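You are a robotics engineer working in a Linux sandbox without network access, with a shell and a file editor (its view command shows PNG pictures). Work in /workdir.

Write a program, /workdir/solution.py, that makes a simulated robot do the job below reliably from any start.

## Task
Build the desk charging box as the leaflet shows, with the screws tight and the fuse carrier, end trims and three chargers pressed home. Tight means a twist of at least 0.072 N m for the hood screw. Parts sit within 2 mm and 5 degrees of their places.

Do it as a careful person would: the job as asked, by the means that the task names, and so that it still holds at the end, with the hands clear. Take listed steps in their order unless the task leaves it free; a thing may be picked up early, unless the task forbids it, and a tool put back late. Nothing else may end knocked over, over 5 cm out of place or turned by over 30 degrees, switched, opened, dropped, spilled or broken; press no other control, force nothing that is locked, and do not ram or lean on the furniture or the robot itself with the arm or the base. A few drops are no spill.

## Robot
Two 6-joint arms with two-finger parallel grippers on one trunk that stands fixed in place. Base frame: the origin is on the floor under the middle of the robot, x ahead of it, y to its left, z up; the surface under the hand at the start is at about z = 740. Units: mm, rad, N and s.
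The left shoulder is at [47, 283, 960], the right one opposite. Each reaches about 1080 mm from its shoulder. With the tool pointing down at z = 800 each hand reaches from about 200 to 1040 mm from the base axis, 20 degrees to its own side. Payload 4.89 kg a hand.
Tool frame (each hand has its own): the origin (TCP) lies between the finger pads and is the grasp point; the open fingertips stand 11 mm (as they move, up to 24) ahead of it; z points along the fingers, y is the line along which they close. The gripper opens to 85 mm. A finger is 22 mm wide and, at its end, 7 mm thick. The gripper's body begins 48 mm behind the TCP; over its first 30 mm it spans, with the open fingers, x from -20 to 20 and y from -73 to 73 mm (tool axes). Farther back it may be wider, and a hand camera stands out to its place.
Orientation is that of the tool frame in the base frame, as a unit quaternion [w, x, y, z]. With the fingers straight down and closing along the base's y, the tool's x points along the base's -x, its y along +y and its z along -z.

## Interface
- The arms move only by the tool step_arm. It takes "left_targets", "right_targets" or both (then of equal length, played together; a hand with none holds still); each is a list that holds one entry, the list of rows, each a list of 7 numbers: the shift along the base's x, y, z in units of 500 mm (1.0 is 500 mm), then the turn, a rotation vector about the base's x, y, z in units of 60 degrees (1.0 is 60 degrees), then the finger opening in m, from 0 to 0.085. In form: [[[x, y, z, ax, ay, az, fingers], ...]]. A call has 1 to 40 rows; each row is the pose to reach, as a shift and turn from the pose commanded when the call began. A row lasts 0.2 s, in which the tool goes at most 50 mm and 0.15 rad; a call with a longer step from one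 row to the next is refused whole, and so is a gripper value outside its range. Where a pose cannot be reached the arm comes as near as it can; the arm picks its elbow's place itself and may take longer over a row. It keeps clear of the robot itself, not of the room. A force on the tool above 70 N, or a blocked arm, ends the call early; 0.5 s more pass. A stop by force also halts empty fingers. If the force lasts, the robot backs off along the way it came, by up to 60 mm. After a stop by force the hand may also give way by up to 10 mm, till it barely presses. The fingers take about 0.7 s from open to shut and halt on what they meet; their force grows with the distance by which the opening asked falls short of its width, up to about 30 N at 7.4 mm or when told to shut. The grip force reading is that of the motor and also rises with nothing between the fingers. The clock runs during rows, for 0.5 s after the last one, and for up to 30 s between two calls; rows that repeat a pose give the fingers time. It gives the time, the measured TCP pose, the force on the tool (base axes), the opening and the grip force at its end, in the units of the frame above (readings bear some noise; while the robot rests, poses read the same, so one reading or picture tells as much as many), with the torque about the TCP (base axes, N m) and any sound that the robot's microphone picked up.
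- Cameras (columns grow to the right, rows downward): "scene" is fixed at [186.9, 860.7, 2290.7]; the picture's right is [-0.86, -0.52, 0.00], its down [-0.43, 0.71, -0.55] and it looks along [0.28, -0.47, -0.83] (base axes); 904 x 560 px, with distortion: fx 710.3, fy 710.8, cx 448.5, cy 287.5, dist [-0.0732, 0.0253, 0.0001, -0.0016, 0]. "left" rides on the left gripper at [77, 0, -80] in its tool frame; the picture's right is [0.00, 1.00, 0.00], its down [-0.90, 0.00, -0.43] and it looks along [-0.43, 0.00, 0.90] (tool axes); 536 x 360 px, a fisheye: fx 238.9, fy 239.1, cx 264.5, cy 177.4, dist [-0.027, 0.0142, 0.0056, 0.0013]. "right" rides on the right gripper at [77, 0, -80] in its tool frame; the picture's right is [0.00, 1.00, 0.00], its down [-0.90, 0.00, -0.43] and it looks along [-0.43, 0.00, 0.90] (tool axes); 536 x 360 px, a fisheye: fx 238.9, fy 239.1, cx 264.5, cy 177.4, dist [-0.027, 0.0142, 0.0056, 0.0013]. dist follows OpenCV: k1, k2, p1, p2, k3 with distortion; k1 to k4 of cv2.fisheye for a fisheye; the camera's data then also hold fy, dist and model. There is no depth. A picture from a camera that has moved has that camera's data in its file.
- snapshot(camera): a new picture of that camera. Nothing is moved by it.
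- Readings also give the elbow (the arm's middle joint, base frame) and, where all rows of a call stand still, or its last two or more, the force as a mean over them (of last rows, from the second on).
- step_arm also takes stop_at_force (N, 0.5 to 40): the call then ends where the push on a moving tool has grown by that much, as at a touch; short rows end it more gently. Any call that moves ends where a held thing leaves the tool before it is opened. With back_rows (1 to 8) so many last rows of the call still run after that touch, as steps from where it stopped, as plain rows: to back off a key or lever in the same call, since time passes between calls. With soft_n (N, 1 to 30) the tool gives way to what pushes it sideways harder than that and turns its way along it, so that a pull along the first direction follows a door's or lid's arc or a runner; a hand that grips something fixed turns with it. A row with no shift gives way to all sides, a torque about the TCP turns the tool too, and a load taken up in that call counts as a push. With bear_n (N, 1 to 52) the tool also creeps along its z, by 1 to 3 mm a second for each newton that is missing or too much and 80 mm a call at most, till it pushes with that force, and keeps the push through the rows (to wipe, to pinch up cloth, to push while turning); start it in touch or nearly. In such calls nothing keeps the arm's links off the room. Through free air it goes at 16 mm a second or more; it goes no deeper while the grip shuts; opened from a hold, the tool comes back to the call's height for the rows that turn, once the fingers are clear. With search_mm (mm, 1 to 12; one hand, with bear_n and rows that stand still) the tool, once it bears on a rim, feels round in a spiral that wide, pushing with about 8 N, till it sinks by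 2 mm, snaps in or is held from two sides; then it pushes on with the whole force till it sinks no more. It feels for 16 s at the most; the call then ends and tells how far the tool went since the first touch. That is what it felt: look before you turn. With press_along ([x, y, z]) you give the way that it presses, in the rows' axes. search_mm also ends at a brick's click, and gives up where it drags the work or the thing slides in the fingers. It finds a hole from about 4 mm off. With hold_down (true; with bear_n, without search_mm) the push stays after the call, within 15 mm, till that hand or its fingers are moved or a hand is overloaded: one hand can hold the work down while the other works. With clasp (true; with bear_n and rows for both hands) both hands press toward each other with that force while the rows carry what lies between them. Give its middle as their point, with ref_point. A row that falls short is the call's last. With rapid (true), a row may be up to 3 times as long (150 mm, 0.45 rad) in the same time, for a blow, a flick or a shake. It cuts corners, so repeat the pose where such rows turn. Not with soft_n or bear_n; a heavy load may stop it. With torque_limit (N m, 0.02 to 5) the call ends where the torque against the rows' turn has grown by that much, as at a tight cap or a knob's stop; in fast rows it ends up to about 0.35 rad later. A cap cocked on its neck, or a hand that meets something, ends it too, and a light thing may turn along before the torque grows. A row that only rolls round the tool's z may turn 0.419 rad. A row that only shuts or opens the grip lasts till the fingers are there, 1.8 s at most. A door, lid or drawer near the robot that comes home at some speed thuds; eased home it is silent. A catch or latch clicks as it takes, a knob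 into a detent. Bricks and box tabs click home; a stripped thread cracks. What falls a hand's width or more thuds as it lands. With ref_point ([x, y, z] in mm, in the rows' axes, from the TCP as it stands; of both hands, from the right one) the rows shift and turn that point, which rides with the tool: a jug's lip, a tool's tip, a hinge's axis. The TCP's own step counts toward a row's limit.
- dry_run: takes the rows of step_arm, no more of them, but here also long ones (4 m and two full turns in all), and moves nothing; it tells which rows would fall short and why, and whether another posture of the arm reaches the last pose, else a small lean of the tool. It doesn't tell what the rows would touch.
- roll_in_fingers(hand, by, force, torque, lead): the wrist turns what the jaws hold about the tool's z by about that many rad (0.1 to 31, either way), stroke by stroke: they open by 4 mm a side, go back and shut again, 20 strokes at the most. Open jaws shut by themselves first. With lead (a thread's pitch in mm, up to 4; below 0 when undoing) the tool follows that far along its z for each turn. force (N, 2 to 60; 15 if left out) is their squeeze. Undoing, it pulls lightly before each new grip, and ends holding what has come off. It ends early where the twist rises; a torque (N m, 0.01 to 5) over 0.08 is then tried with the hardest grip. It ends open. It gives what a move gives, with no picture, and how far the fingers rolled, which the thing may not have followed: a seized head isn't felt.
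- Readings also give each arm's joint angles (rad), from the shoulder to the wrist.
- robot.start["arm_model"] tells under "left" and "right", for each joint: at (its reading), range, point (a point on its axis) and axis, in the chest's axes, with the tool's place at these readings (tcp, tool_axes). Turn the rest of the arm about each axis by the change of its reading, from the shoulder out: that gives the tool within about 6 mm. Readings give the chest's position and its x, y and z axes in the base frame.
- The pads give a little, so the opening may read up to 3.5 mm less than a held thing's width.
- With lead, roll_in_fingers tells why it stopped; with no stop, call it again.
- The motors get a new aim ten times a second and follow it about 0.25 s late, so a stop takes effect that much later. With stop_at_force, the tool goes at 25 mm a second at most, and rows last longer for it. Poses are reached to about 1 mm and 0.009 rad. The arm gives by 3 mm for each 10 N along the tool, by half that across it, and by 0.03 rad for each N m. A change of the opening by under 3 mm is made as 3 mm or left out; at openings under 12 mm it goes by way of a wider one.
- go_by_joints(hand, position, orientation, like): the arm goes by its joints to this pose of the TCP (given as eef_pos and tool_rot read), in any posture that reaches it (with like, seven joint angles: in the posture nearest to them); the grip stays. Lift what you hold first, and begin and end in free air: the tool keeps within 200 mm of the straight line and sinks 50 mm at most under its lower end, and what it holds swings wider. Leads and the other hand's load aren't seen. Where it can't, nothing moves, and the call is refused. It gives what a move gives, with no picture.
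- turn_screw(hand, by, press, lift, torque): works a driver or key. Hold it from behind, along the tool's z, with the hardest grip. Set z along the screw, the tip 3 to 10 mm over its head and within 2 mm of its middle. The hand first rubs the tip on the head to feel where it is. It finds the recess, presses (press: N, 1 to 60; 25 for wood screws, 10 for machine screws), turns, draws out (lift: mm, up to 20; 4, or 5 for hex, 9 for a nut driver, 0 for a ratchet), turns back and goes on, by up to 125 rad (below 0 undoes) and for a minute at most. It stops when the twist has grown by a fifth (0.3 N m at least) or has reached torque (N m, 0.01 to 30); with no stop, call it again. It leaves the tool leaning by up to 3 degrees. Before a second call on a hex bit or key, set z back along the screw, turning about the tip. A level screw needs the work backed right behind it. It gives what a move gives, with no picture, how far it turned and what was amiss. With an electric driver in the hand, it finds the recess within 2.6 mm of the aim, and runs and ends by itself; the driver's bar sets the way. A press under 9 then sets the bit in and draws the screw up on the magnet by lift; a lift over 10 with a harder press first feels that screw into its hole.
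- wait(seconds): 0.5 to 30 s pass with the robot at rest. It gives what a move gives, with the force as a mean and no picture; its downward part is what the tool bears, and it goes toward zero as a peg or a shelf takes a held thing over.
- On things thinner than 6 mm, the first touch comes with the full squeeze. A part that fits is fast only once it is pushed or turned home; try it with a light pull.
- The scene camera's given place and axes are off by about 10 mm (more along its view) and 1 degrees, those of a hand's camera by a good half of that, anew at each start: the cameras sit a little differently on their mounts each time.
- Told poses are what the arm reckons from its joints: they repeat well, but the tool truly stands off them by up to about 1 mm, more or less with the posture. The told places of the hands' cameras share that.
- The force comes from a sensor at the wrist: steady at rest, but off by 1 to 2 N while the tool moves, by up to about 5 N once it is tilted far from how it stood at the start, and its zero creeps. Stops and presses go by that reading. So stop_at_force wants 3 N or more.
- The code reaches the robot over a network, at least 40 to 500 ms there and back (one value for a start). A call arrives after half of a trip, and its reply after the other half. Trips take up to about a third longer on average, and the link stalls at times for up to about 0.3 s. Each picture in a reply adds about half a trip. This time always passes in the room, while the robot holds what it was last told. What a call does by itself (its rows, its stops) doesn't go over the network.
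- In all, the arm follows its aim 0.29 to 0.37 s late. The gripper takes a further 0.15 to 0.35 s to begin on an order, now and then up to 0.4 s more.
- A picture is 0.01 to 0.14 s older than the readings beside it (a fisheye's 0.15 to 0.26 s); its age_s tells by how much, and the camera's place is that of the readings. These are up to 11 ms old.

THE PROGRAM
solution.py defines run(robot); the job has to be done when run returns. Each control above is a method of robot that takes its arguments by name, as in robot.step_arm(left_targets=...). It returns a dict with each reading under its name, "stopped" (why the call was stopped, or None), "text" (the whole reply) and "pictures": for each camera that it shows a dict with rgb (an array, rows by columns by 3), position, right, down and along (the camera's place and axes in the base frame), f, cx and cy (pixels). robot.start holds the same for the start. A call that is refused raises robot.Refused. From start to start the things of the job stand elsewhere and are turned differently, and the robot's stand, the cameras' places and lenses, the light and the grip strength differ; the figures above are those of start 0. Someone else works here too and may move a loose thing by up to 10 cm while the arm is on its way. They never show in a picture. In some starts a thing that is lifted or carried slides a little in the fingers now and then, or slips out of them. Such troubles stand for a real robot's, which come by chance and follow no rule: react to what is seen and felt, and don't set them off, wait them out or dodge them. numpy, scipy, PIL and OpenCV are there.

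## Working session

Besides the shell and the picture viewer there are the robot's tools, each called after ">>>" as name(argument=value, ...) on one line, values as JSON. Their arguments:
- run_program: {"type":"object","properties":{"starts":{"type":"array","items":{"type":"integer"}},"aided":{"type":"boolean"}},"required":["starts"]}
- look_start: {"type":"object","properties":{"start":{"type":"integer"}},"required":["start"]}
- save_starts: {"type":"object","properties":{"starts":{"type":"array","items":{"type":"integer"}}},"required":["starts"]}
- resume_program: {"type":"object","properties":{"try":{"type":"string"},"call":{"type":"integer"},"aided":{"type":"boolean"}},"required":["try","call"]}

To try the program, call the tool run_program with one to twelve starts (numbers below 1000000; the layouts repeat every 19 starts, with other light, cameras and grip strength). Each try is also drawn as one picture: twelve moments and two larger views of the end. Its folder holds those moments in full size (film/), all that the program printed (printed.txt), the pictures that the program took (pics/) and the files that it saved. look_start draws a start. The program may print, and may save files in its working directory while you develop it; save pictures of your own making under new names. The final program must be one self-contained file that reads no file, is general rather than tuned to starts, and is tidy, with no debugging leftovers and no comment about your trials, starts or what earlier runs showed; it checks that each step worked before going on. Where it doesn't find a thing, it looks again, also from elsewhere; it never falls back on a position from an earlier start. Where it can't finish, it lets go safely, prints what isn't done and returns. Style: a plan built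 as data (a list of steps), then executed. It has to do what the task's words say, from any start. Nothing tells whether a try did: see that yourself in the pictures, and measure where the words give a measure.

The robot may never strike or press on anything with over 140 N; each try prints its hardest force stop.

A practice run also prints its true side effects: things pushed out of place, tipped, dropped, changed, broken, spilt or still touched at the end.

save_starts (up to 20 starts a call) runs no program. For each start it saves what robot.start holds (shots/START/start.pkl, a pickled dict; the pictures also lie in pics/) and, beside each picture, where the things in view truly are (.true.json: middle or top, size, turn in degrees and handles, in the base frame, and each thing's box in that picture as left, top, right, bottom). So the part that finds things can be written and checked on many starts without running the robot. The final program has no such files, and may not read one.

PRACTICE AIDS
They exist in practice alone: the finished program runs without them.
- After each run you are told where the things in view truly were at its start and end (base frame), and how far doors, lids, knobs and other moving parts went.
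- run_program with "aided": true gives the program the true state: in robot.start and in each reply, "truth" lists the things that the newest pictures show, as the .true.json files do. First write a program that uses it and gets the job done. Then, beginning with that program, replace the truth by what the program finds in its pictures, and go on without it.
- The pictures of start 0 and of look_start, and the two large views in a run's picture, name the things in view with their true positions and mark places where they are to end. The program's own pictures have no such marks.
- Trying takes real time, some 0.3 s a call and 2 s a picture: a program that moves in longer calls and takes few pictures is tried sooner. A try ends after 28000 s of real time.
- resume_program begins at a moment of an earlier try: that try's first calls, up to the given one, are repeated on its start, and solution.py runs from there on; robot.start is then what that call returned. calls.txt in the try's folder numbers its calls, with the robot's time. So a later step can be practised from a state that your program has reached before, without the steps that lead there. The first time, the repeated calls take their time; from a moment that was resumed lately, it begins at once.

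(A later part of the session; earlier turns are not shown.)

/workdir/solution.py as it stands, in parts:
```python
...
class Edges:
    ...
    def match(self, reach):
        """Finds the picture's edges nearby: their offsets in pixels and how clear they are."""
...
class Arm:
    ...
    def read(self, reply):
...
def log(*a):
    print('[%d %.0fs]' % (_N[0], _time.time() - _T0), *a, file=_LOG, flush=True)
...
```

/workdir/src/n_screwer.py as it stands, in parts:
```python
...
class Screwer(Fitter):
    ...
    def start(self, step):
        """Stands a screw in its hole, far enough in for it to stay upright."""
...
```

View /workdir/runs/035_start86/film.png

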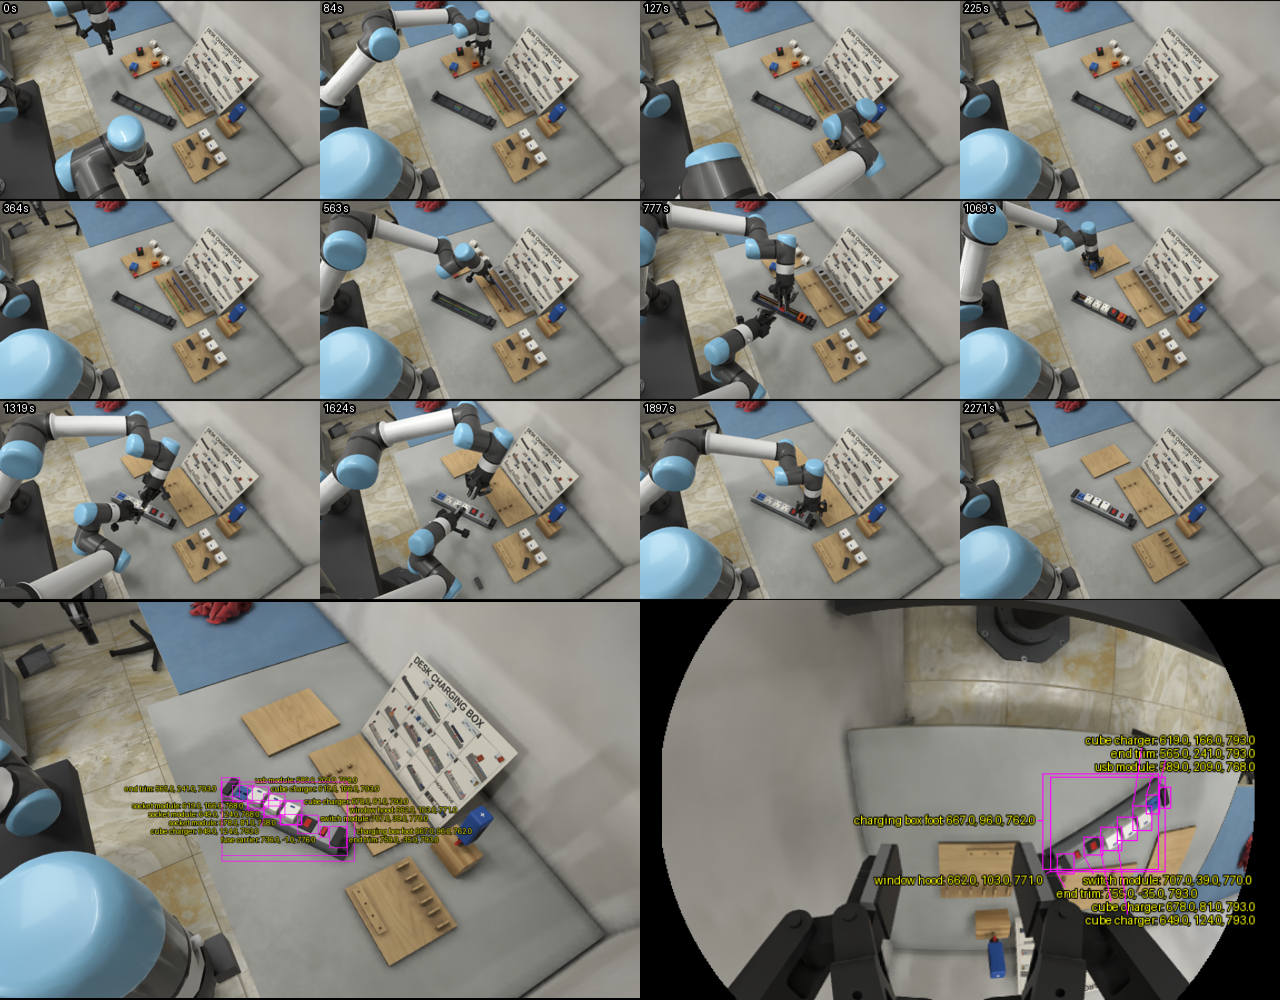

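```bash
cd /workdir; cat src/d_camera.py src/f_screws.py src/h_grasps.py
```

```text
# ---------------------------------------------------------------- hand cameras

MOUNT = shift(77, 0, -80) @ turn(Y, -25.47) @ turn(Z, 90)

# Straight pieces of one open finger's outline in the tool frame; the other finger mirrors them.
FINGER_OUTLINE = np.array([
    ((-10.47, -42.52, 8.56), (-10.98, -42.70, -25.15)), ((6.09, -42.75, 11.10), (-7.25, -42.64, 10.74)),
    ((6.85, -56.18, -24.09), (6.61, -56.26, -10.51)), ((11.64, -71.70, -60.52), (11.57, -74.27, -41.25)),
    ((6.93, -67.37, -33.45), (6.55, -61.84, -31.09)), ((-11.57, -61.55, -43.37), (-12.17, -60.54, -53.89)),
    ((16.73, -35.98, -59.97), (16.34, -40.77, -54.45)), ((9.68, -14.77, -48.42), (9.55, -8.23, -48.36)),
    ((9.72, -6.63, -48.79), (9.63, -2.34, -49.91)), ((11.74, -73.31, -37.34), (11.68, -71.34, -35.29)),
    ((11.67, -69.12, -34.50), (11.72, -65.51, -35.17)), ((11.70, -56.06, -32.46), (11.84, -54.21, -29.66)),
    ((-11.05, -43.12, -26.33), (-10.74, -45.39, -26.49)), ((6.81, -56.18, -1.98), (7.11, -54.70, 2.39))])


def sample(image, pixels):
    pixels = np.asarray(pixels, np.float32)
    count = pixels.size // 2
    padded = np.resize(pixels.reshape(-1, 2), (count // 1024 + 1, 1024, 2))
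    values = cv2.remap(image, padded, None, cv2.INTER_LINEAR, borderMode=cv2.BORDER_REPLICATE)
    return values.reshape(-1, *image.shape[2:])[:count].reshape(*pixels.shape[:-1], *image.shape[2:])


class Lens:
    """The fisheye model."""

    def __init__(self, picture):
        self.focal = np.array([picture["f"], picture["fy"]])
        self.centre = np.array([picture["cx"], picture["cy"]])
        self.terms = np.array(picture["dist"], float)
        self.size = np.array(picture["rgb"].shape[1::-1])

    def _stretch(self, angle):
        square = angle * angle
        k = self.terms
        return 1 + square * (k[0] + square * (k[1] + square * (k[2] + square * k[3])))

    def project(self, points):
        radius = np.hypot(points[..., 0], points[..., 1]) + 1e-9
        angle = np.arctan2(radius, points[..., 2])
        return points[..., :2] * (angle * self._stretch(angle) / radius)[..., None] * self.focal + self.centre

    def rays(self, pixels):
        plane = (np.asarray(pixels, float) - self.centre) / self.focal
        radius = np.hypot(plane[..., 0], plane[..., 1]) + 1e-9
        angle = radius
        for _ in range(6):
            angle = radius / self._stretch(angle)
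        return np.concatenate([plane * (np.sin(angle) / radius)[..., None], np.cos(angle)[..., None]], -1)

    def covers(self, pixels, margin=3):
        inside = ((pixels > margin) & (pixels < self.size - 1 - margin)).all(-1)
        return inside & (np.linalg.norm(pixels - self.centre, axis=-1) < self.centre[0] - margin)

    def line(self, points, alongs):
        """Pixels of edge points, the edge's unit normals there, and the pixels that 1 mm of it covers."""
        pixels = self.project(points)
        step = (self.project(points + 0.1 * alongs) - pixels) * 10
        length = np.linalg.norm(step, axis=-1) + 1e-9
        return pixels, np.stack([step[..., 1], -step[..., 0]], -1) / length[..., None], length

    def slope(self, points, normals):
        """How the pixel moves along each normal when the point moves."""
        pixels = self.project(points)
        return np.stack([((self.project(points + 0.01 * axis) - pixels) * normals).sum(-1) * 100
                         for axis in np.eye(3)], -1)


def profiles(image, pixels, normals, reach):
    """The picture's values and their slope along short lines across edges, in steps of half a pixel."""
    offsets = np.arange(-reach - 2, reach + 2.1, 0.5)
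    line = pixels[:, None] + normals[:, None] * offsets[:, None]
    beside = normals[:, None, ::-1] * (1.0, -1.0)
    values = (sample(image, line - beside) + sample(image, line) + sample(image, line + beside)) / 3
    slope = ndimage.gaussian_filter1d(values, 1.3, axis=1, order=1, truncate=3) * 2
    return offsets[3:-3], values[:, 3:-3], slope[:, 3:-3]


def peaks(offsets, strength):
    """Sub-pixel places of the local maxima in each row, with their heights (0 where there is none)."""
    before, here, after = strength[:, :-2], strength[:, 1:-1], strength[:, 2:]
    fine = np.clip((before - after) / (2 * (before - 2 * here + after) - 1e-9), -0.5, 0.5)
    return offsets[1:-1] + 0.5 * fine, np.where((here >= before) & (here > after), here, 0)


def find_mount(pictures):
    """The camera's true pose in the tool frame, from the outline of the open fingers."""
    lens = Lens(pictures[0])
    grey = np.max([picture["rgb"].mean(2) for picture in pictures], axis=0).astype(np.float32)
    counts = np.maximum(2, np.linalg.norm(np.diff(FINGER_OUTLINE, axis=1)[:, 0], axis=1) / 1.5).astype(int)
    points = np.concatenate([np.linspace(a, b, n) for (a, b), n in zip(FINGER_OUTLINE, counts)])
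    alongs = np.repeat(unit(FINGER_OUTLINE[:, 1] - FINGER_OUTLINE[:, 0]), counts, axis=0)
    points, alongs = np.r_[points, points * (1, -1, 1)], np.r_[alongs, alongs * (-1, 1, -1)]
    points, alongs = carry(inverse(MOUNT), points), alongs @ MOUNT[:3, :3]
    slopes = np.dstack(np.gradient(cv2.GaussianBlur(grey, (0, 0), 2.5))[::-1])
    trials = grid(np.arange(-18, 18.1, 1.5), np.arange(-18, 18.1, 1.5), np.arange(-24, 24.1, 2)).reshape(-1, 3)
    pixels = lens.project(points[::3] - trials[:, None])
    normals = lens.line(points[::3], alongs[::3])[1]
    votes = np.clip((sample(slopes, pixels) * normals).sum(2), -8, 8) * lens.covers(pixels)
    error, swell = shift(*trials[votes.sum(1).argmax()]), 0.0
    for reach in (6, 5, 4, 3, 2, 2, 2, 2):
        seen = carry(inverse(error), points)
        pixels, normals, _ = lens.line(seen, alongs @ error[:3, :3])
        offsets, _, slope = profiles(grey, pixels, normals, reach)
        places, heights = peaks(offsets, slope)
        miss = places[np.arange(len(places)), heights.argmax(1)] - swell
        weight = (heights.max(1) > 4) * lens.covers(pixels) / (1 + (miss * 5 / reach) ** 2)
        pull = lens.slope(seen, normals)
        rows = np.c_[-pull, -np.cross(seen, pull), np.ones(len(pull))]
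        stiffness = np.diag([0, 0, 0, 100, 100, 100, 0.1])
        state = np.r_[np.zeros(3), rotation_vector(error), swell]
        step = np.linalg.solve(rows.T @ (rows * weight[:, None]) + stiffness + 1e-6 * np.eye(7),
                               rows.T @ (weight * miss) - stiffness @ state)
        error, swell = error @ twist(step), swell + step[6]
    if np.mean(weight > 0.4) < 0.45:
        raise Trouble("the fingers' outline is not clear in the hand camera")
    return MOUNT @ error


# ---------------------------------------------------------------- seeing screws

# A screw's outline as a cluster of balls: x, y, z and radius.
BEADS = np.array([(0, 0, z, 2.05) for z in np.linspace(2.05, 12, 8)]
                 + [(2.15 * np.cos(a), 2.15 * np.sin(a), 14.1, 2.3) for a in np.arange(10) * np.pi / 5])
LYING_TILT = 78.0


def yellow_spots(view, corner, far, scale):
    """From 0 to 1, how much yellower than its surroundings each pixel of a window is. scale is in pixels per mm."""
    colours = cv2.GaussianBlur(view.image[corner[1]:far[1], corner[0]:far[0]], (0, 0), 0.5) / view.white + 0.08
    yellow = np.log(colours[..., :2].mean(2) / colours[..., 2])
    disc = cv2.getStructuringElement(cv2.MORPH_ELLIPSE, (2 * int(6 * scale) + 3,) * 2)
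    ground = np.clip(cv2.morphologyEx(cv2.blur(yellow, (3, 3)), cv2.MORPH_OPEN, disc), 0, 0.5) + 0.04
    return np.clip((yellow - ground) / (0.72 - 0.6 * ground), 0, 1)


class Glint:
    """The brass that one view shows round a point."""

    def __init__(self, view, point, radius, others):
        depth = np.linalg.norm(point - view.eye)
        self.eye, self.scale = view.eye, view.lens.focal[0] / depth
        middle, half = view.project(point), 1.25 * (radius + 8) * self.scale
        corner = np.clip(np.round(middle - half), 0, view.lens.size - 8).astype(int)
        far = np.clip(np.round(middle + half), corner + 8, view.lens.size).astype(int)
        stride = int(self.scale / 2.2) + 1
        brass = yellow_spots(view, corner, far, self.scale).T[::stride, ::stride].ravel()
        rays = view.rays(grid(range(corner[0], far[0], stride), range(corner[1], far[1], stride)).reshape(-1, 2))
        near = np.linalg.norm(np.cross(rays, point - view.eye), axis=1) < radius
        self.rays, self.brass, self.area = rays[near], brass[near], (stride / self.scale) ** 2
        self.view, self.others = view, others

    def mask(self, place):
        """Leaves out the pixels in which something stands before the screw."""
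        ends = carry(place, [(0, 0, 0), (0, 0, 16)]) - self.eye
        axis = ends[1] - ends[0]
        across = axis - self.rays * (self.rays @ axis)[:, None]
        share = np.clip(-(across @ ends[0]) / ((across ** 2).sum(1) + 1e-6), 0.15, 1)
        depth = ((ends[0] + share[:, None] * axis) * self.rays).sum(1) - 2.5
        self.open = self.view.sees(self.eye + self.rays * depth[:, None], self.others)

    def cover(self, place, blur):
        beads = carry(place, BEADS[:, :3]) - self.eye
        aside = np.sqrt(np.maximum((beads ** 2).sum(1) - (self.rays[self.open] @ beads.T) ** 2, 0))
        return 0.5 + 0.5 * np.tanh((BEADS[:, 3] - aside).max(1) / (blur + 0.9 / self.scale))


def glints(point, radius, views, others):
    return [Glint(view, point, radius, others) for view in views if view.lens.covers(view.project(point), 8)]


def fit_screw(place, seen, slack, axes=None, blurs=(1.2, 0.5, 0.1)):
    """Moves a screw's outline onto the brass seen. Gives the overlap, from 0 to 1, and the pose."""
    if not seen:
        return 0.0, place
    pivot = pose(np.eye(3) if axes is None else axes[:3, :3], carry(place, (0, 0, 10)))
    slack, state = np.array(slack, float), np.zeros(6)

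    def placed(six):
        return pivot @ twist(six) @ inverse(pivot) @ place

    def misfit(six, blur):
        return np.concatenate([(g.cover(placed(six), blur) - g.brass[g.open]) * 3 * np.sqrt(g.area) for g in seen]
                              + [six / slack])

    for blur in blurs:
        for glint in seen:
            glint.mask(placed(state))
        for _ in range(4):
            here = misfit(state, blur)
            steps = np.diag([0.05, 0.05, 0.05, 0.005, 0.005, 0.005])
            rows = np.column_stack([(misfit(state + step, blur) - here) / step.sum() for step in steps])
            change = np.linalg.lstsq(rows, -here, rcond=None)[0]
            state = state + change / max(1.0, np.linalg.norm(change[:3]) / 2, np.linalg.norm(change[3:]) / 0.3)
    covers = [(g.cover(placed(state), 0.1), g.brass[g.open], g.area) for g in seen]
    both = sum(area * cover @ brass for cover, brass, area in covers)
    return 2 * both / (sum(area * (cover @ cover + brass @ brass) for cover, brass, area in covers) + 6), placed(state)


def search_screw(point, views, others):
    """Finds a screw near a point, however it lies or stands."""
    seen = glints(point, 15, views, others)
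    attitudes = [np.eye(4), turn(X, 180), *[turn(Z, yaw) @ turn(Y, LYING_TILT) for yaw in range(0, 360, 60)]]
    trials = [fit_screw(shift(*point) @ attitude @ shift(z=-10), seen, (8, 8, 4, 0.5, 0.5, 1), blurs=(1.5, 0.6))
              for attitude in attitudes]
    place = max(trials, key=lambda trial: trial[0])[1]
    seen = glints(carry(place, (0, 0, 8)), 12, views, others)
    score, place = fit_screw(place, seen, (8, 8, 8, 1, 1, 1), blurs=(0.4, 0.1))
    for slant, within, height in ((0.0, 40, 14.0), (LYING_TILT, 14, 4.9), (180.0, 20, 2.4)):
        head = carry(place, (0, 0, 14))
        for ground in (TABLE, BOARD):
            if abs(tilt(place) - slant) < within and abs(head[2] - ground - height) < 2:
                at_rest = fit_screw(tilted_screw(moved(place, (ground + height - head[2]) * Z), slant), seen,
                                    (8, 8, 0.01, 1e-3, 1e-3, 1), blurs=(0.4, 0.1))
                if at_rest[0] > score - 0.04:
                    return at_rest
    return score, tilted_screw(place, tilt(place))


def tilted_screw(place, slant):
    """A screw with its head in the same spot, tilted by this much about its own y axis, which lies level."""
    return flat(*carry(place, (0, 0, 14)), np.degrees(np.arctan2(place[1, 2], place[0, 2]))) @ turn(Y, slant) @ shift(z=-14)


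# ---------------------------------------------------------------- grasps

# For each kind: the axis along which the fingers close, and the piece of the part that they may take.
MODULE_HOLDS = [(1, (-22.4, 22.4, -22.4, 22.4, 2, 36)), (0, (-22.4, 22.4, -22.4, 22.4, 20, 36))]
HOLDS = {
    "foot": [(1, (-60, 60, -34, 34, 0, 8))],
    "hood": [(1, (-30, 30, -29, 29, 0, 39))],
    "fuse block": [(axis, (-19, 19, -22.5, 22.5, 0, 26)) for axis in (1, 0, 2)],
    "fuse carrier": [(axis, (-6, 6, -13, 13, 0, 29)) for axis in (0, 1, 2)],
    "switch": MODULE_HOLDS, "socket": MODULE_HOLDS, "usb": MODULE_HOLDS,
    "trim": [(axis, (-11, 11, -28, 28, 0, 12)) for axis in (0, 1, 2)],
    "charger": [(axis, (-21.5, 21.5, -22, 22, 20, 48)) for axis in (1, 0)],
    "driver": [(axis, (-21, 21, -21, 21, 125, 225.7)) for axis in (0, 1)],
    **{colour + " bar": [(axis, (-45, 45, -2.5, 2.5, 0, 10 if colour == "green" else 18)) for axis in (1, 2)]
       for colour in LANES},
}


@dataclass(eq=False)
class Grasp:
    tool: np.ndarray    # the tool's pose in the part's frame
    width: float
    cost: float
    grounded: bool = False  # the fingertips go down until they rest on something
    rough: bool = False     # the thing may turn as the fingers close

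    @property
    def slant(self):
        """Degrees between the fingers and the part's own downward direction."""
        return 180 - tilt(self.tool)


def make_grasps(kind):
    shape, grasps = SHAPES[kind], []
    for axis, span in HOLDS[kind]:
        box = Boxes.spanning([span])
        middle, half = box.centres[0], box.halves[0]
        width, across = 2 * half[axis], np.eye(3)[axis]
        face = grid(*[[0] if k == axis else np.linspace(-0.95, 0.95, 20) * half[k] for k in range(3)]).reshape(-1, 3)
        area = 4 * half.prod() / half[axis]
        body = Boxes.union([hand_boxes(width).only(np.arange(11) % 4 > 1), hand_boxes(width).only(np.arange(11) > 7)])
        for degrees in range(0, 360, 15):
            along = turn(across, degrees)[:3, :3] @ (X if axis == 2 else -Z)
            aside = np.cross(across, along)
            extent, breadth = abs(along) @ half, abs(aside) @ half
            offsets = (0,) if degrees % 45 else (0, -max(8, breadth - 11), max(8, breadth - 11))
            for depth, offset in itertools.product((4, 6, 9, 13, 18, 24, 32, 45), offsets):
                tip = depth - extent
                under = (abs(face @ aside - offset) < 11) & (face @ along < tip) & (face @ along > tip - 37)
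                touch = under.mean() * area
                if depth > 2 * extent + 3 or touch < min(80, 0.2 * area) or (depth > 32 and extent < 30):
                    continue
                centre = middle + along * (tip - finger_reach(width)) + aside * offset
                cost = 8 / np.sqrt(touch) + abs(offset) / 30 + 0.3 * (degrees % 90 > 0) + 0.2 * (axis != HOLDS[kind][0][0])
                for side in SIDES:
                    tool = pose(np.column_stack([side * aside, side * across, along]), centre)
                    if body.at(tool).clearance(shape.bulk, 5) > 1.5:
                        grasps.append(Grasp(tool, width, cost))
    return sorted(grasps, key=lambda grasp: grasp.cost)


def rib_grasps():
    """By the rib between two windows, for a hood that lies too far off to be taken by its sides."""
    return [Grasp(shift(-1, 0, 37.5) @ turn(X, lean) @ shift(z=finger_reach(10) - 13) @ turn(Z, yaw) @ DOWN, 10.0, 3 + abs(lean) / 30)
            for lean in steps(30, 10) for yaw in (90, -90)]


@functools.cache
def grasps_of(kind):
    return make_grasps(kind) + rib_grasps() * (kind == "hood")


HEAD, SHANK, SCREW_LENGTH, HEAD_HELD_FROM = 8.8, 4.1, 16.4, 11.8


def head_grasps():
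    """From above a screw, with its head off the middle of the pads so that they keep clear of the hood's pin."""
    return [Grasp(turn(Z, roll) @ shift(3.5, 0, HEAD_HELD_FROM + 0.8 * on_board + finger_reach(HEAD)) @ flip @ DOWN, HEAD,
                  0.1 * (roll % 180 != 90) + 0.1 * (flip is HALF_TURN) + on_board, on_board)
            for on_board in (False, True) for roll in range(0, 360, 30) for flip in (np.eye(4), HALF_TURN)]


def pinches(place):
    """Ways to nip a lying screw from any side, good enough to carry it to a free spot."""
    head, grasps = carry(place, 14 * Z), []
    grounded = abs(tilt(place) - LYING_TILT) < 8
    for yaw in range(0, 360, 15):
        level = flat(*head[:2], head[2] - 3, yaw)
        beads = carry(inverse(level) @ place, BEADS[:, :3])
        for lean, corner in ((0, 11), (0, 4), (0, 18), (15, 5), (-15, 5), (30, 2.5), (-30, 2.5)):
            side = np.sign(lean or 1)
            tips = shift(-side * corner) @ turn(Y, -lean) @ shift(11 * side)
            between_pads = abs(beads[:, 0] - tips[0, 3]) < 11 + BEADS[:, 3]
            low, high = (bound((beads[:, 1] + sign * BEADS[:, 3])[between_pads]) for bound, sign in ((min, -1), (max, 1)))
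            tool = level @ shift(y=(low + high) / 2) @ tips @ shift(z=finger_reach(high - low)) @ DOWN
            askew = abs(np.sin(2 * np.radians(yaw - heading(place))))
            cost = 1 + askew + (high - low) / 20 + abs(corner - 11) / 20 + abs(lean) / 60
            grasps.append(Grasp(inverse(place) @ tool, high - low, cost, grounded, True))
    return grasps


def screw_grasps(place):
    """Ways to take a screw that does not stand on its tip."""
    if tilt(place) > 155:
        return [Grasp(turn(Z, roll) @ shift(along, 0, 7 - finger_reach(SHANK)), SHANK, abs(along) / 20)
                for roll in range(0, 360, 10) for along in (0, -7.5, 7.5)]
    level = flat(*place[:3, 3], np.degrees(np.arctan2(place[1, 2], place[0, 2])))
    run, rise = np.sin(np.radians(tilt(place))), np.cos(np.radians(tilt(place)))
    grounded = abs(tilt(place) - LYING_TILT) < 8
    tips = level @ shift(6 * run - 11, 0, -0.2 if grounded else 3 * rise - 2)
    return [Grasp(inverse(place) @ tips @ shift(z=finger_reach(SHANK)) @ flip @ DOWN, SHANK, cost, grounded)
            for flip, cost in ((HALF_TURN, 0.0), (np.eye(4), 0.2))] + pinches(place)


def driver_grasps():
    """From behind, slanted so that the arm reaches farther and its camera sees the bit's tip."""
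    return [Grasp(shift(z=200.7) @ turn(Z, yaw) @ turn(Y, -slant) @ shift(z=finger_reach(42) - 18.75 + slant / 5) @ DOWN,
                  42.0, slant / 20) for slant in (20, 27, 33) for yaw in range(0, 360, 90)]


def back(tool, distance):
    return tool @ shift(z=-distance)


def swept_hand(width, play, distance=45):
    """The room that a hand needs to come in opened by this much a side, and to close."""
    opening = min(OPEN, width + 2 * play)
    wide = hand_boxes(opening)
    wide = Boxes(wide.centres - (0, 0, distance / 2), wide.axes, wide.halves + (0, 0, distance / 2))
    return Boxes.union([wide, finger_boxes(width)])
```

```bash
cd /workdir; cat > dev/final.py <<'E'
"""final.py : src/*.py without log lines -> solution.py, with a few lint checks"""
import glob, ast, re, builtins, collections
lines=[]
for f in sorted(glob.glob('/workdir/src/*.py')):
    lines+=[(f[13:],i+1,l) for i,l in enumerate(open(f).read().split('\n')[:-1]) if not re.match(r'\s*log(_done)?\(',l)]
s='\n'.join(l for _,_,l in lines)+'\n'; tree=ast.parse(s)
for f,i,l in lines:
    if len(l)>120: print('LONG',f,i,len(l))
loads=collections.Counter([n.id for n in ast.walk(tree) if isinstance(n,ast.Name) and isinstance(n.ctx,ast.Load)]+[n.attr for n in ast.walk(tree) if isinstance(n,ast.Attribute) and isinstance(n.ctx,ast.Load)])
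strings={n.value for n in ast.walk(tree) if isinstance(n,ast.Constant) and isinstance(n.value,str)}
defined=set(dir(builtins))
for n in ast.walk(tree):
    names=[]
    if isinstance(n,(ast.FunctionDef,ast.ClassDef)): names=[n.name]
    elif isinstance(n,(ast.Import,ast.ImportFrom)): names=[a.asname or a.name for a in n.names]
    elif isinstance(n,ast.Attribute) and isinstance(n.ctx,ast.Store): names=[n.attr]
    elif isinstance(n,ast.Name) and isinstance(n.ctx,ast.Store): names=[n.id]
    elif isinstance(n,ast.arg): defined.add(n.arg)
    elif isinstance(n,ast.ExceptHandler): defined.add(n.name)
    for k in names:
        defined.add(k)
        if not loads[k] and k not in strings and not k.startswith('_') and k!='run': print('UNUSED',k,lines[n.lineno-1][:2])
for n in ast.walk(tree):
    if isinstance(n,ast.Name) and n.id not in defined: print('UNDEFINED',n.id,lines[n.lineno-1][:2])
    if isinstance(n,ast.FunctionDef):
        L={m.id for m in ast.walk(n) if isinstance(m,ast.Name) and isinstance(m.ctx,ast.Load)}
        S={m.id for m in ast.walk(n) if isinstance(m,ast.Name) and isinstance(m.ctx,ast.Store)}|{a.arg for a in n.args.args}
        for k in S-L-{'self','cls'}:
            if not k.startswith('_'): print('UNUSED LOCAL',k,n.name)
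open('/workdir/solution.py','w').write(s); print(len(lines),'lines')
E
python3 dev/final.py | awk '{ if ($1=="LONG") printf "%s:%s(%s) ", $2,$3,$4; else print }'
```

```text
c_parts.py:34(123) c_parts.py:74(127) c_parts.py:78(122) c_parts.py:82(122) c_parts.py:89(134) e_fit.py:82(123) e_fit.py:188(126) e_fit.py:210(123) e_fit.py:243(123) e_fit.py:246(121) e_fit.py:267(121) e_fit.py:275(124) f_screws.py:105(124) f_tchart.py:47(121) f_tchart.py:71(125) f_tchart.py:74(126) f_tchart.py:96(128) f_tchart.py:103(122) f_tchart.py:104(128) g_arm.py:61(121) g_arm.py:131(124) g_arm.py:136(122) h_grasps.py:56(123) h_grasps.py:66(134) h_grasps.py:80(122) h_grasps.py:96(122) h_grasps.py:119(121) i_cell.py:114(128) i_cell.py:180(129) i_cell.py:182(124) i_cell.py:185(128) j_eyes.py:38(123) j_eyes.py:128(122) j_eyes.py:150(125) j_eyes.py:153(124) j_eyes.py:170(129) j_finder.py:14(130) j_finder.py:25(131) j_finder.py:37(125) j_finder.py:80(124) j_finder.py:114(127) j_finder.py:159(129) j_finder.py:181(153) j_finder.py:194(123) k_hands.py:38(134) k_hands.py:141(129) k_hands.py:191(123) k_hands.py:196(121) k_hands.py:297(136) k_hands.py:311(130) m_fitter.py:13(138) m_fitter.py:16(122) m_fitter.py:24(127) m_fitter.py:59(125) m_fitter.py:91(127) m_fitter.py:107(129) m_fitter.py:161(123) m_fitter.py:198(123) n_screwer.py:24(123) n_screwer.py:192(139) p_plan.py:25(124) p_plan.py:61(121) UNUSED pile ('b_shape.py', 30)
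UNUSED pile ('b_shape.py', 31)
UNUSED LOCAL pile joined
2814 lines
```

```bash
cd /workdir; cp -r src /tmp/src_bak; cat > dev/wrap.py <<'E'
import glob, ast, io, tokenize, re
for f in sorted(glob.glob('/workdir/src/*.py')):
    s=open(f).read(); before=ast.dump(ast.parse(s)); L=s.split('\n'); cands={}; stack=[]; prev=None
    for t in tokenize.generate_tokens(io.StringIO(s).readline):
        if t.type in (tokenize.NL,tokenize.COMMENT): continue
        if stack and prev and prev.end[0]==t.start[0] and t.start[1]>prev.end[1]:
            rank={'for':0,'if':1,'or':1.5,'and':2,'else':2,'+':3,'-':3,'*':4,'@':4}.get(t.string) if prev.string not in (',','(','=') else None
            if prev.string==',': rank=2.5 if 'for' not in L[t.start[0]-1][:t.start[1]].split()[-4:] else None
            if rank is not None: cands.setdefault(t.start[0]-1,[]).append((len(stack),rank,t.start[1],stack[-1]))
        if t.type==tokenize.OP and t.string in '([{': stack.append(t.end[1])
        if t.type==tokenize.OP and t.string in ')]}': stack.pop()
        prev=t
    for i,l in enumerate(L):
        if len(l)>120 and not re.match(r'\s*log\(',l):
            ok=[(d,r,-c,ind) for d,r,c,ind in cands.get(i,[]) if c<=121 and ind+len(l)-c<=120 and c-ind>12]
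            if ok:
                d,r,c,ind=min(ok); L[i]=l[:-c].rstrip()+'\n'+' '*ind+l[-c:]
            else: print(f[13:],i+1,l)
    s='\n'.join(L); assert ast.dump(ast.parse(s))==before; open(f,'w').write(s)
E
python3 dev/wrap.py; diff -r /tmp/src_bak src | grep '^>' | cut -c3- 
```

```text
f_tchart.py 74         """Slides and turns a large shape, resting in this way, over the chart. Gives the score and pose of the best match."""
f_tchart.py 103         """The likeliest point, away from the tried ones, for something of this colour and size; None if there is none."""
g_arm.py 131         """Lines the tool up for a move along this way. The joints stick in tiny moves, so it steps aside and comes back."""
g_arm.py 136             if np.linalg.norm(np.cross(miss, way)) < within and abs(miss @ way) < 1.2 and gap(self.tool, target)[1] < 0.4:
h_grasps.py 56                 cost = 8 / np.sqrt(touch) + abs(offset) / 30 + 0.3 * (degrees % 90 > 0) + 0.2 * (axis != HOLDS[kind][0][0])
i_cell.py 182             cost = effort + (45 - apart) / 14 + 3 * (stretch - 1) + abs(pitch + 8) / 60 + 3 * screens.hide(eye, ring).mean()
k_hands.py 196         """Touches the head of a screw that the other hand holds out, as a camera does not tell its depth well enough."""
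m_fitter.py 16         """The loose part of this kind that is best taken next: one in a hand, one that lies on the box, or the freest."""
m_fitter.py 24             return askew + min([pick.cost for pick in self.picks(thing)], default=100) + 30 * self.troubles * self.rng.random()
m_fitter.py 91         """Lowers the held part until it rests, and jiggles it if it has not surely entered. Gives its height over the seat."""
m_fitter.py 161         """Presses on a spot of a part's top with the shut fingers. Gives how far it then stands above where it belongs."""
        solids += [(-182, 182, side * 26.5, side * 29, 0, 39, "grey"),
                   (-182, 182, side * 21, side * 26.5, 36, 39, "grey"),
                      *[(x0 + 0.4, x1 - 0.4, y0 + 0.4, y1 - 0.4, 0 if y0 > 0 else 3, 20, "brass")
                        for x0, x1, y0, y1 in PINS]],
    "driver": Shape([(-20.9, 20.9, -20.9, 20.9, 117.2, 225.7, "blue", 6.2),
                     (-14, 14, -14, 14, 100, 117.2, "black", 13.9),
                     patch(-5.1, 5.1, -1.2, 1.2, 225.7, "white"), patch(-1.2, 1.2, -5.1, 5.1, 225.7, "white")],
                    spacing=2,
                                  *[(46, 81, y + 17 * side, y + 21 * side, 12, 34, "wood") for y in (-68, 0, 68)
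                                    for side in SIDES]]),
        self.pixels, self.normals, length = view.lens.line(carry(relative, self.points),
                                                           alongs[seen] @ relative[:3, :3].T)
        xx, xy, yy = (cv2.GaussianBlur((a * b).sum(2), (0, 0), 1.0)
                      for a, b in ((right, right), (right, down), (down, down)))
        return np.stack([cv2.GaussianBlur(cv2.dilate(m.astype(np.float32), np.ones((size, size))), (0, 0),
                                          self.blur / 1.5)
        piece = Patch(view, nearest,
                      2 * shape.radius + np.ptp(moves[:, :3, :3] @ nearest + moves[:, :3, 3], axis=0).max(),
        pixels = view.lens.project(points.astype(np.float32) @ into[:, :3, :3].transpose(0, 2, 1)
                                   + into[:, None, :3, 3])
    disc, ring = (mask.astype(np.float32)
                  for mask in (distance < radius, (distance > radius) & (distance < radius + 2)))
            inner, outer = (cv2.matchTemplate(dark, mask, cv2.TM_CCORR) / (cv2.matchTemplate(seen, mask, cv2.TM_CCORR)
                                                                           + 60)
    return flat(*carry(place, (0, 0, 14)),
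                np.degrees(np.arctan2(place[1, 2], place[0, 2]))) @ turn(Y, slant) @ shift(z=-14)
        self.plane = carry(self.frame, grid(np.arange(*xs, cell), np.arange(*ys, cell),
                                            [0])[:, :, 0]).astype(np.float32)
        return self.blend(height, lambda view, pixels: sample(self.pigments[colour][view], pixels),
                          doubt).astype(np.float32)
            score = sum(matched(image, carry(spin, points[rim]), part)
                        for image, part in zip(maps, (across.real, across.imag)))
        votes = np.array([cv2.GaussianBlur(self.tint(height, colour, 0.6), (0, 0), size / 4 / self.cell)
                          for height in heights])
        flange = wrist @ shift(WRIST_AHEAD,
                               self.sign * WRIST_ASIDE) @ turn(X, self.sign * (90 - np.degrees(yaw))) @ DOWN
    return [Grasp(shift(-1, 0, 37.5) @ turn(X, lean) @ shift(z=finger_reach(10) - 13) @ turn(Z, yaw) @ DOWN, 10.0,
                  3 + abs(lean) / 30)
    return [Grasp(turn(Z, roll) @ shift(3.5, 0, HEAD_HELD_FROM + 0.8 * on_board + finger_reach(HEAD)) @ flip @ DOWN,
                  HEAD,
            low, high = (bound((beads[:, 1] + sign * BEADS[:, 3])[between_pads])
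                         for bound, sign in ((min, -1), (max, 1)))
    return [Grasp(shift(z=200.7) @ turn(Z, yaw) @ turn(Y, -slant) @ shift(z=finger_reach(42) - 18.75 + slant / 5)
                  @ DOWN,
        ends = [(arm.forward(joints), room(joints) - 1.5, hand.at(arm.forward(joints)).bottom() - 8)
                for joints in (start, end)]
            apart = min([np.degrees(np.arccos(np.clip(unit(eye - point) @ unit(seen - point), -1, 1)))
                         for seen in avoid] + [45])
            if Boxes.union([hand.at(tool),
                            arm.links(joints)]).clearance(obstacles, 15) > 12 and hand.at(tool).bottom() > floor:
    trials = [(moved(level, sink * Z), LYING)
              for sink in sinks if abs(sink) < 1.6] + [(level, (5, 5, 5, 1e-4, 1e-4, 0.5))]
            return self.look_round(thing.centre, 2, 125
                                   if thing.kind == "screw" else 115 + 1.1 * thing.shape.radius, arm)
            score, place = max(self.recognise(thing.kind, thing.centre, views, others),
                               at_rest(shape, *kept, views, others),
                place = trim_way_up(place @ TRIM_OVER
                                    if place[:3, 2] @ thing.place[:3, 2] < -0.7 else place, views, others)
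            place = refine(thing.shape, thing.place, [view], others, (0.05, 2, 0.05, 1e-3, 1e-3, 0.02), thing.place,
                           (3, 2, 1.5))
UNSEEN = Boxes.spanning([(500, 2000, -900, 900, TABLE, 966), (890, 2000, -900, 900, TABLE, 1100),
                         (0, 2000, -900, -565, 0, 2000)])
    return [shift(z=ground - SHAPES[kind].bulk.at(turn(X, roll)).bottom()) @ turn(X, roll) for roll in rolls
            for ground in grounds]
            for x, y, pitch in ((630, outer, 0), (780, outer, -15), (780, inner, -15),
                                (630, inner, 0)) * (arm.held is None):
        score, place = best_way_round(driver.shape, stand.place, views, self.screens(driver),
                                      (5, 5, 2, 0.02, 0.02, 0.5), 8)
            allowed = (Boxes.union(wooden).distances(chart.plane + (TABLE + 5)
                                                     * Z).min(1) > 20).reshape(chart.plane.shape[:2])
            known = [t for t in self.lying()
                     if t.kind not in BOARDS and (not anywhere or {colour, "grey"} & {*t.shape.colours})]
        rows = [grid(np.linspace(xs[0] + 130, xs[1] - 110, 4)[::way], [y], [TABLE])
                for y, way in zip(np.linspace(ys[0] + 80, ys[1] - 80, 7), SIDES * 4)]
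                self.find_small([thing for thing in wanted if thing.kind in kinds], chart, colour, size, heights,
                                anywhere)
        if tilt(tool) < 105 or not all(self.posture_fits(arm, way, obstacles)
                                       for way in (tool, back(tool, 35), moved(tool, 20 * Z))):
        moves = displacements(view.tool @ shift(z=finger_reach(arm.width) - 10), steps(6, 2), [0], steps(16, 2), Y,
                              steps(24, 6))
                    and all(self.posture_fits(arm, back(tool, d), obstacles, 20) for arm, tool in tools
                            for d in (0, 80))):
        spots = carry(frame, grid(np.arange(xs[0] + 70, xs[1], 30), np.arange(ys[0] + 50, ys[1] - 70, 30),
                                  [TABLE + 10]).reshape(-1, 3))
            lowest = min(corners[:, 2].min(), finger_boxes(grasp.width).at(target @ grasp.tool).bottom() - 2
                         if small else np.inf)
        return next((thing for thing in self.fitted()
                     if thing.kind == step.kind and np.allclose(thing.seat[:2, 3], step.seat[:2])), None)
            score, place = hunt(thing.shape, inverse(bias) @ thing.place, views, self.screens(), moves, IN_FINGERS,
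                                arm.tool)
        mate = min((t for t in self.fitted() if t.kind == step.mate), key=lambda t: abs(t.seat[0, 3] - seat[0, 3]),
                   default=None)
            thing.place = thing.place @ shift(np.clip(rise, -4, 4), 0,
                                              np.mean(heights)) @ turn(Y, -np.degrees(rise / 210))
        circles = [moved(about(axis, turn(Z, 20 * np.sin(a / 2))) @ arm.tool,
                         radius * np.array([np.cos(a), np.sin(a), 0]))
        score, place = hunt(stand.shape, stand.place, views, Boxes.union([self.screens(stand), carried]),
                            nudges(stand.place, 9), ON_TABLE)
    *[Step(action, colour + " bar", (34, lane, FLOOR), 7) for colour, lane in LANES.items()
      for action in ("fit", "press")],
            if thing.lost or (thing.doubtful and thing.kind in PARTS and thing.seat is None
                              and thing.shape.radius < 50):
```

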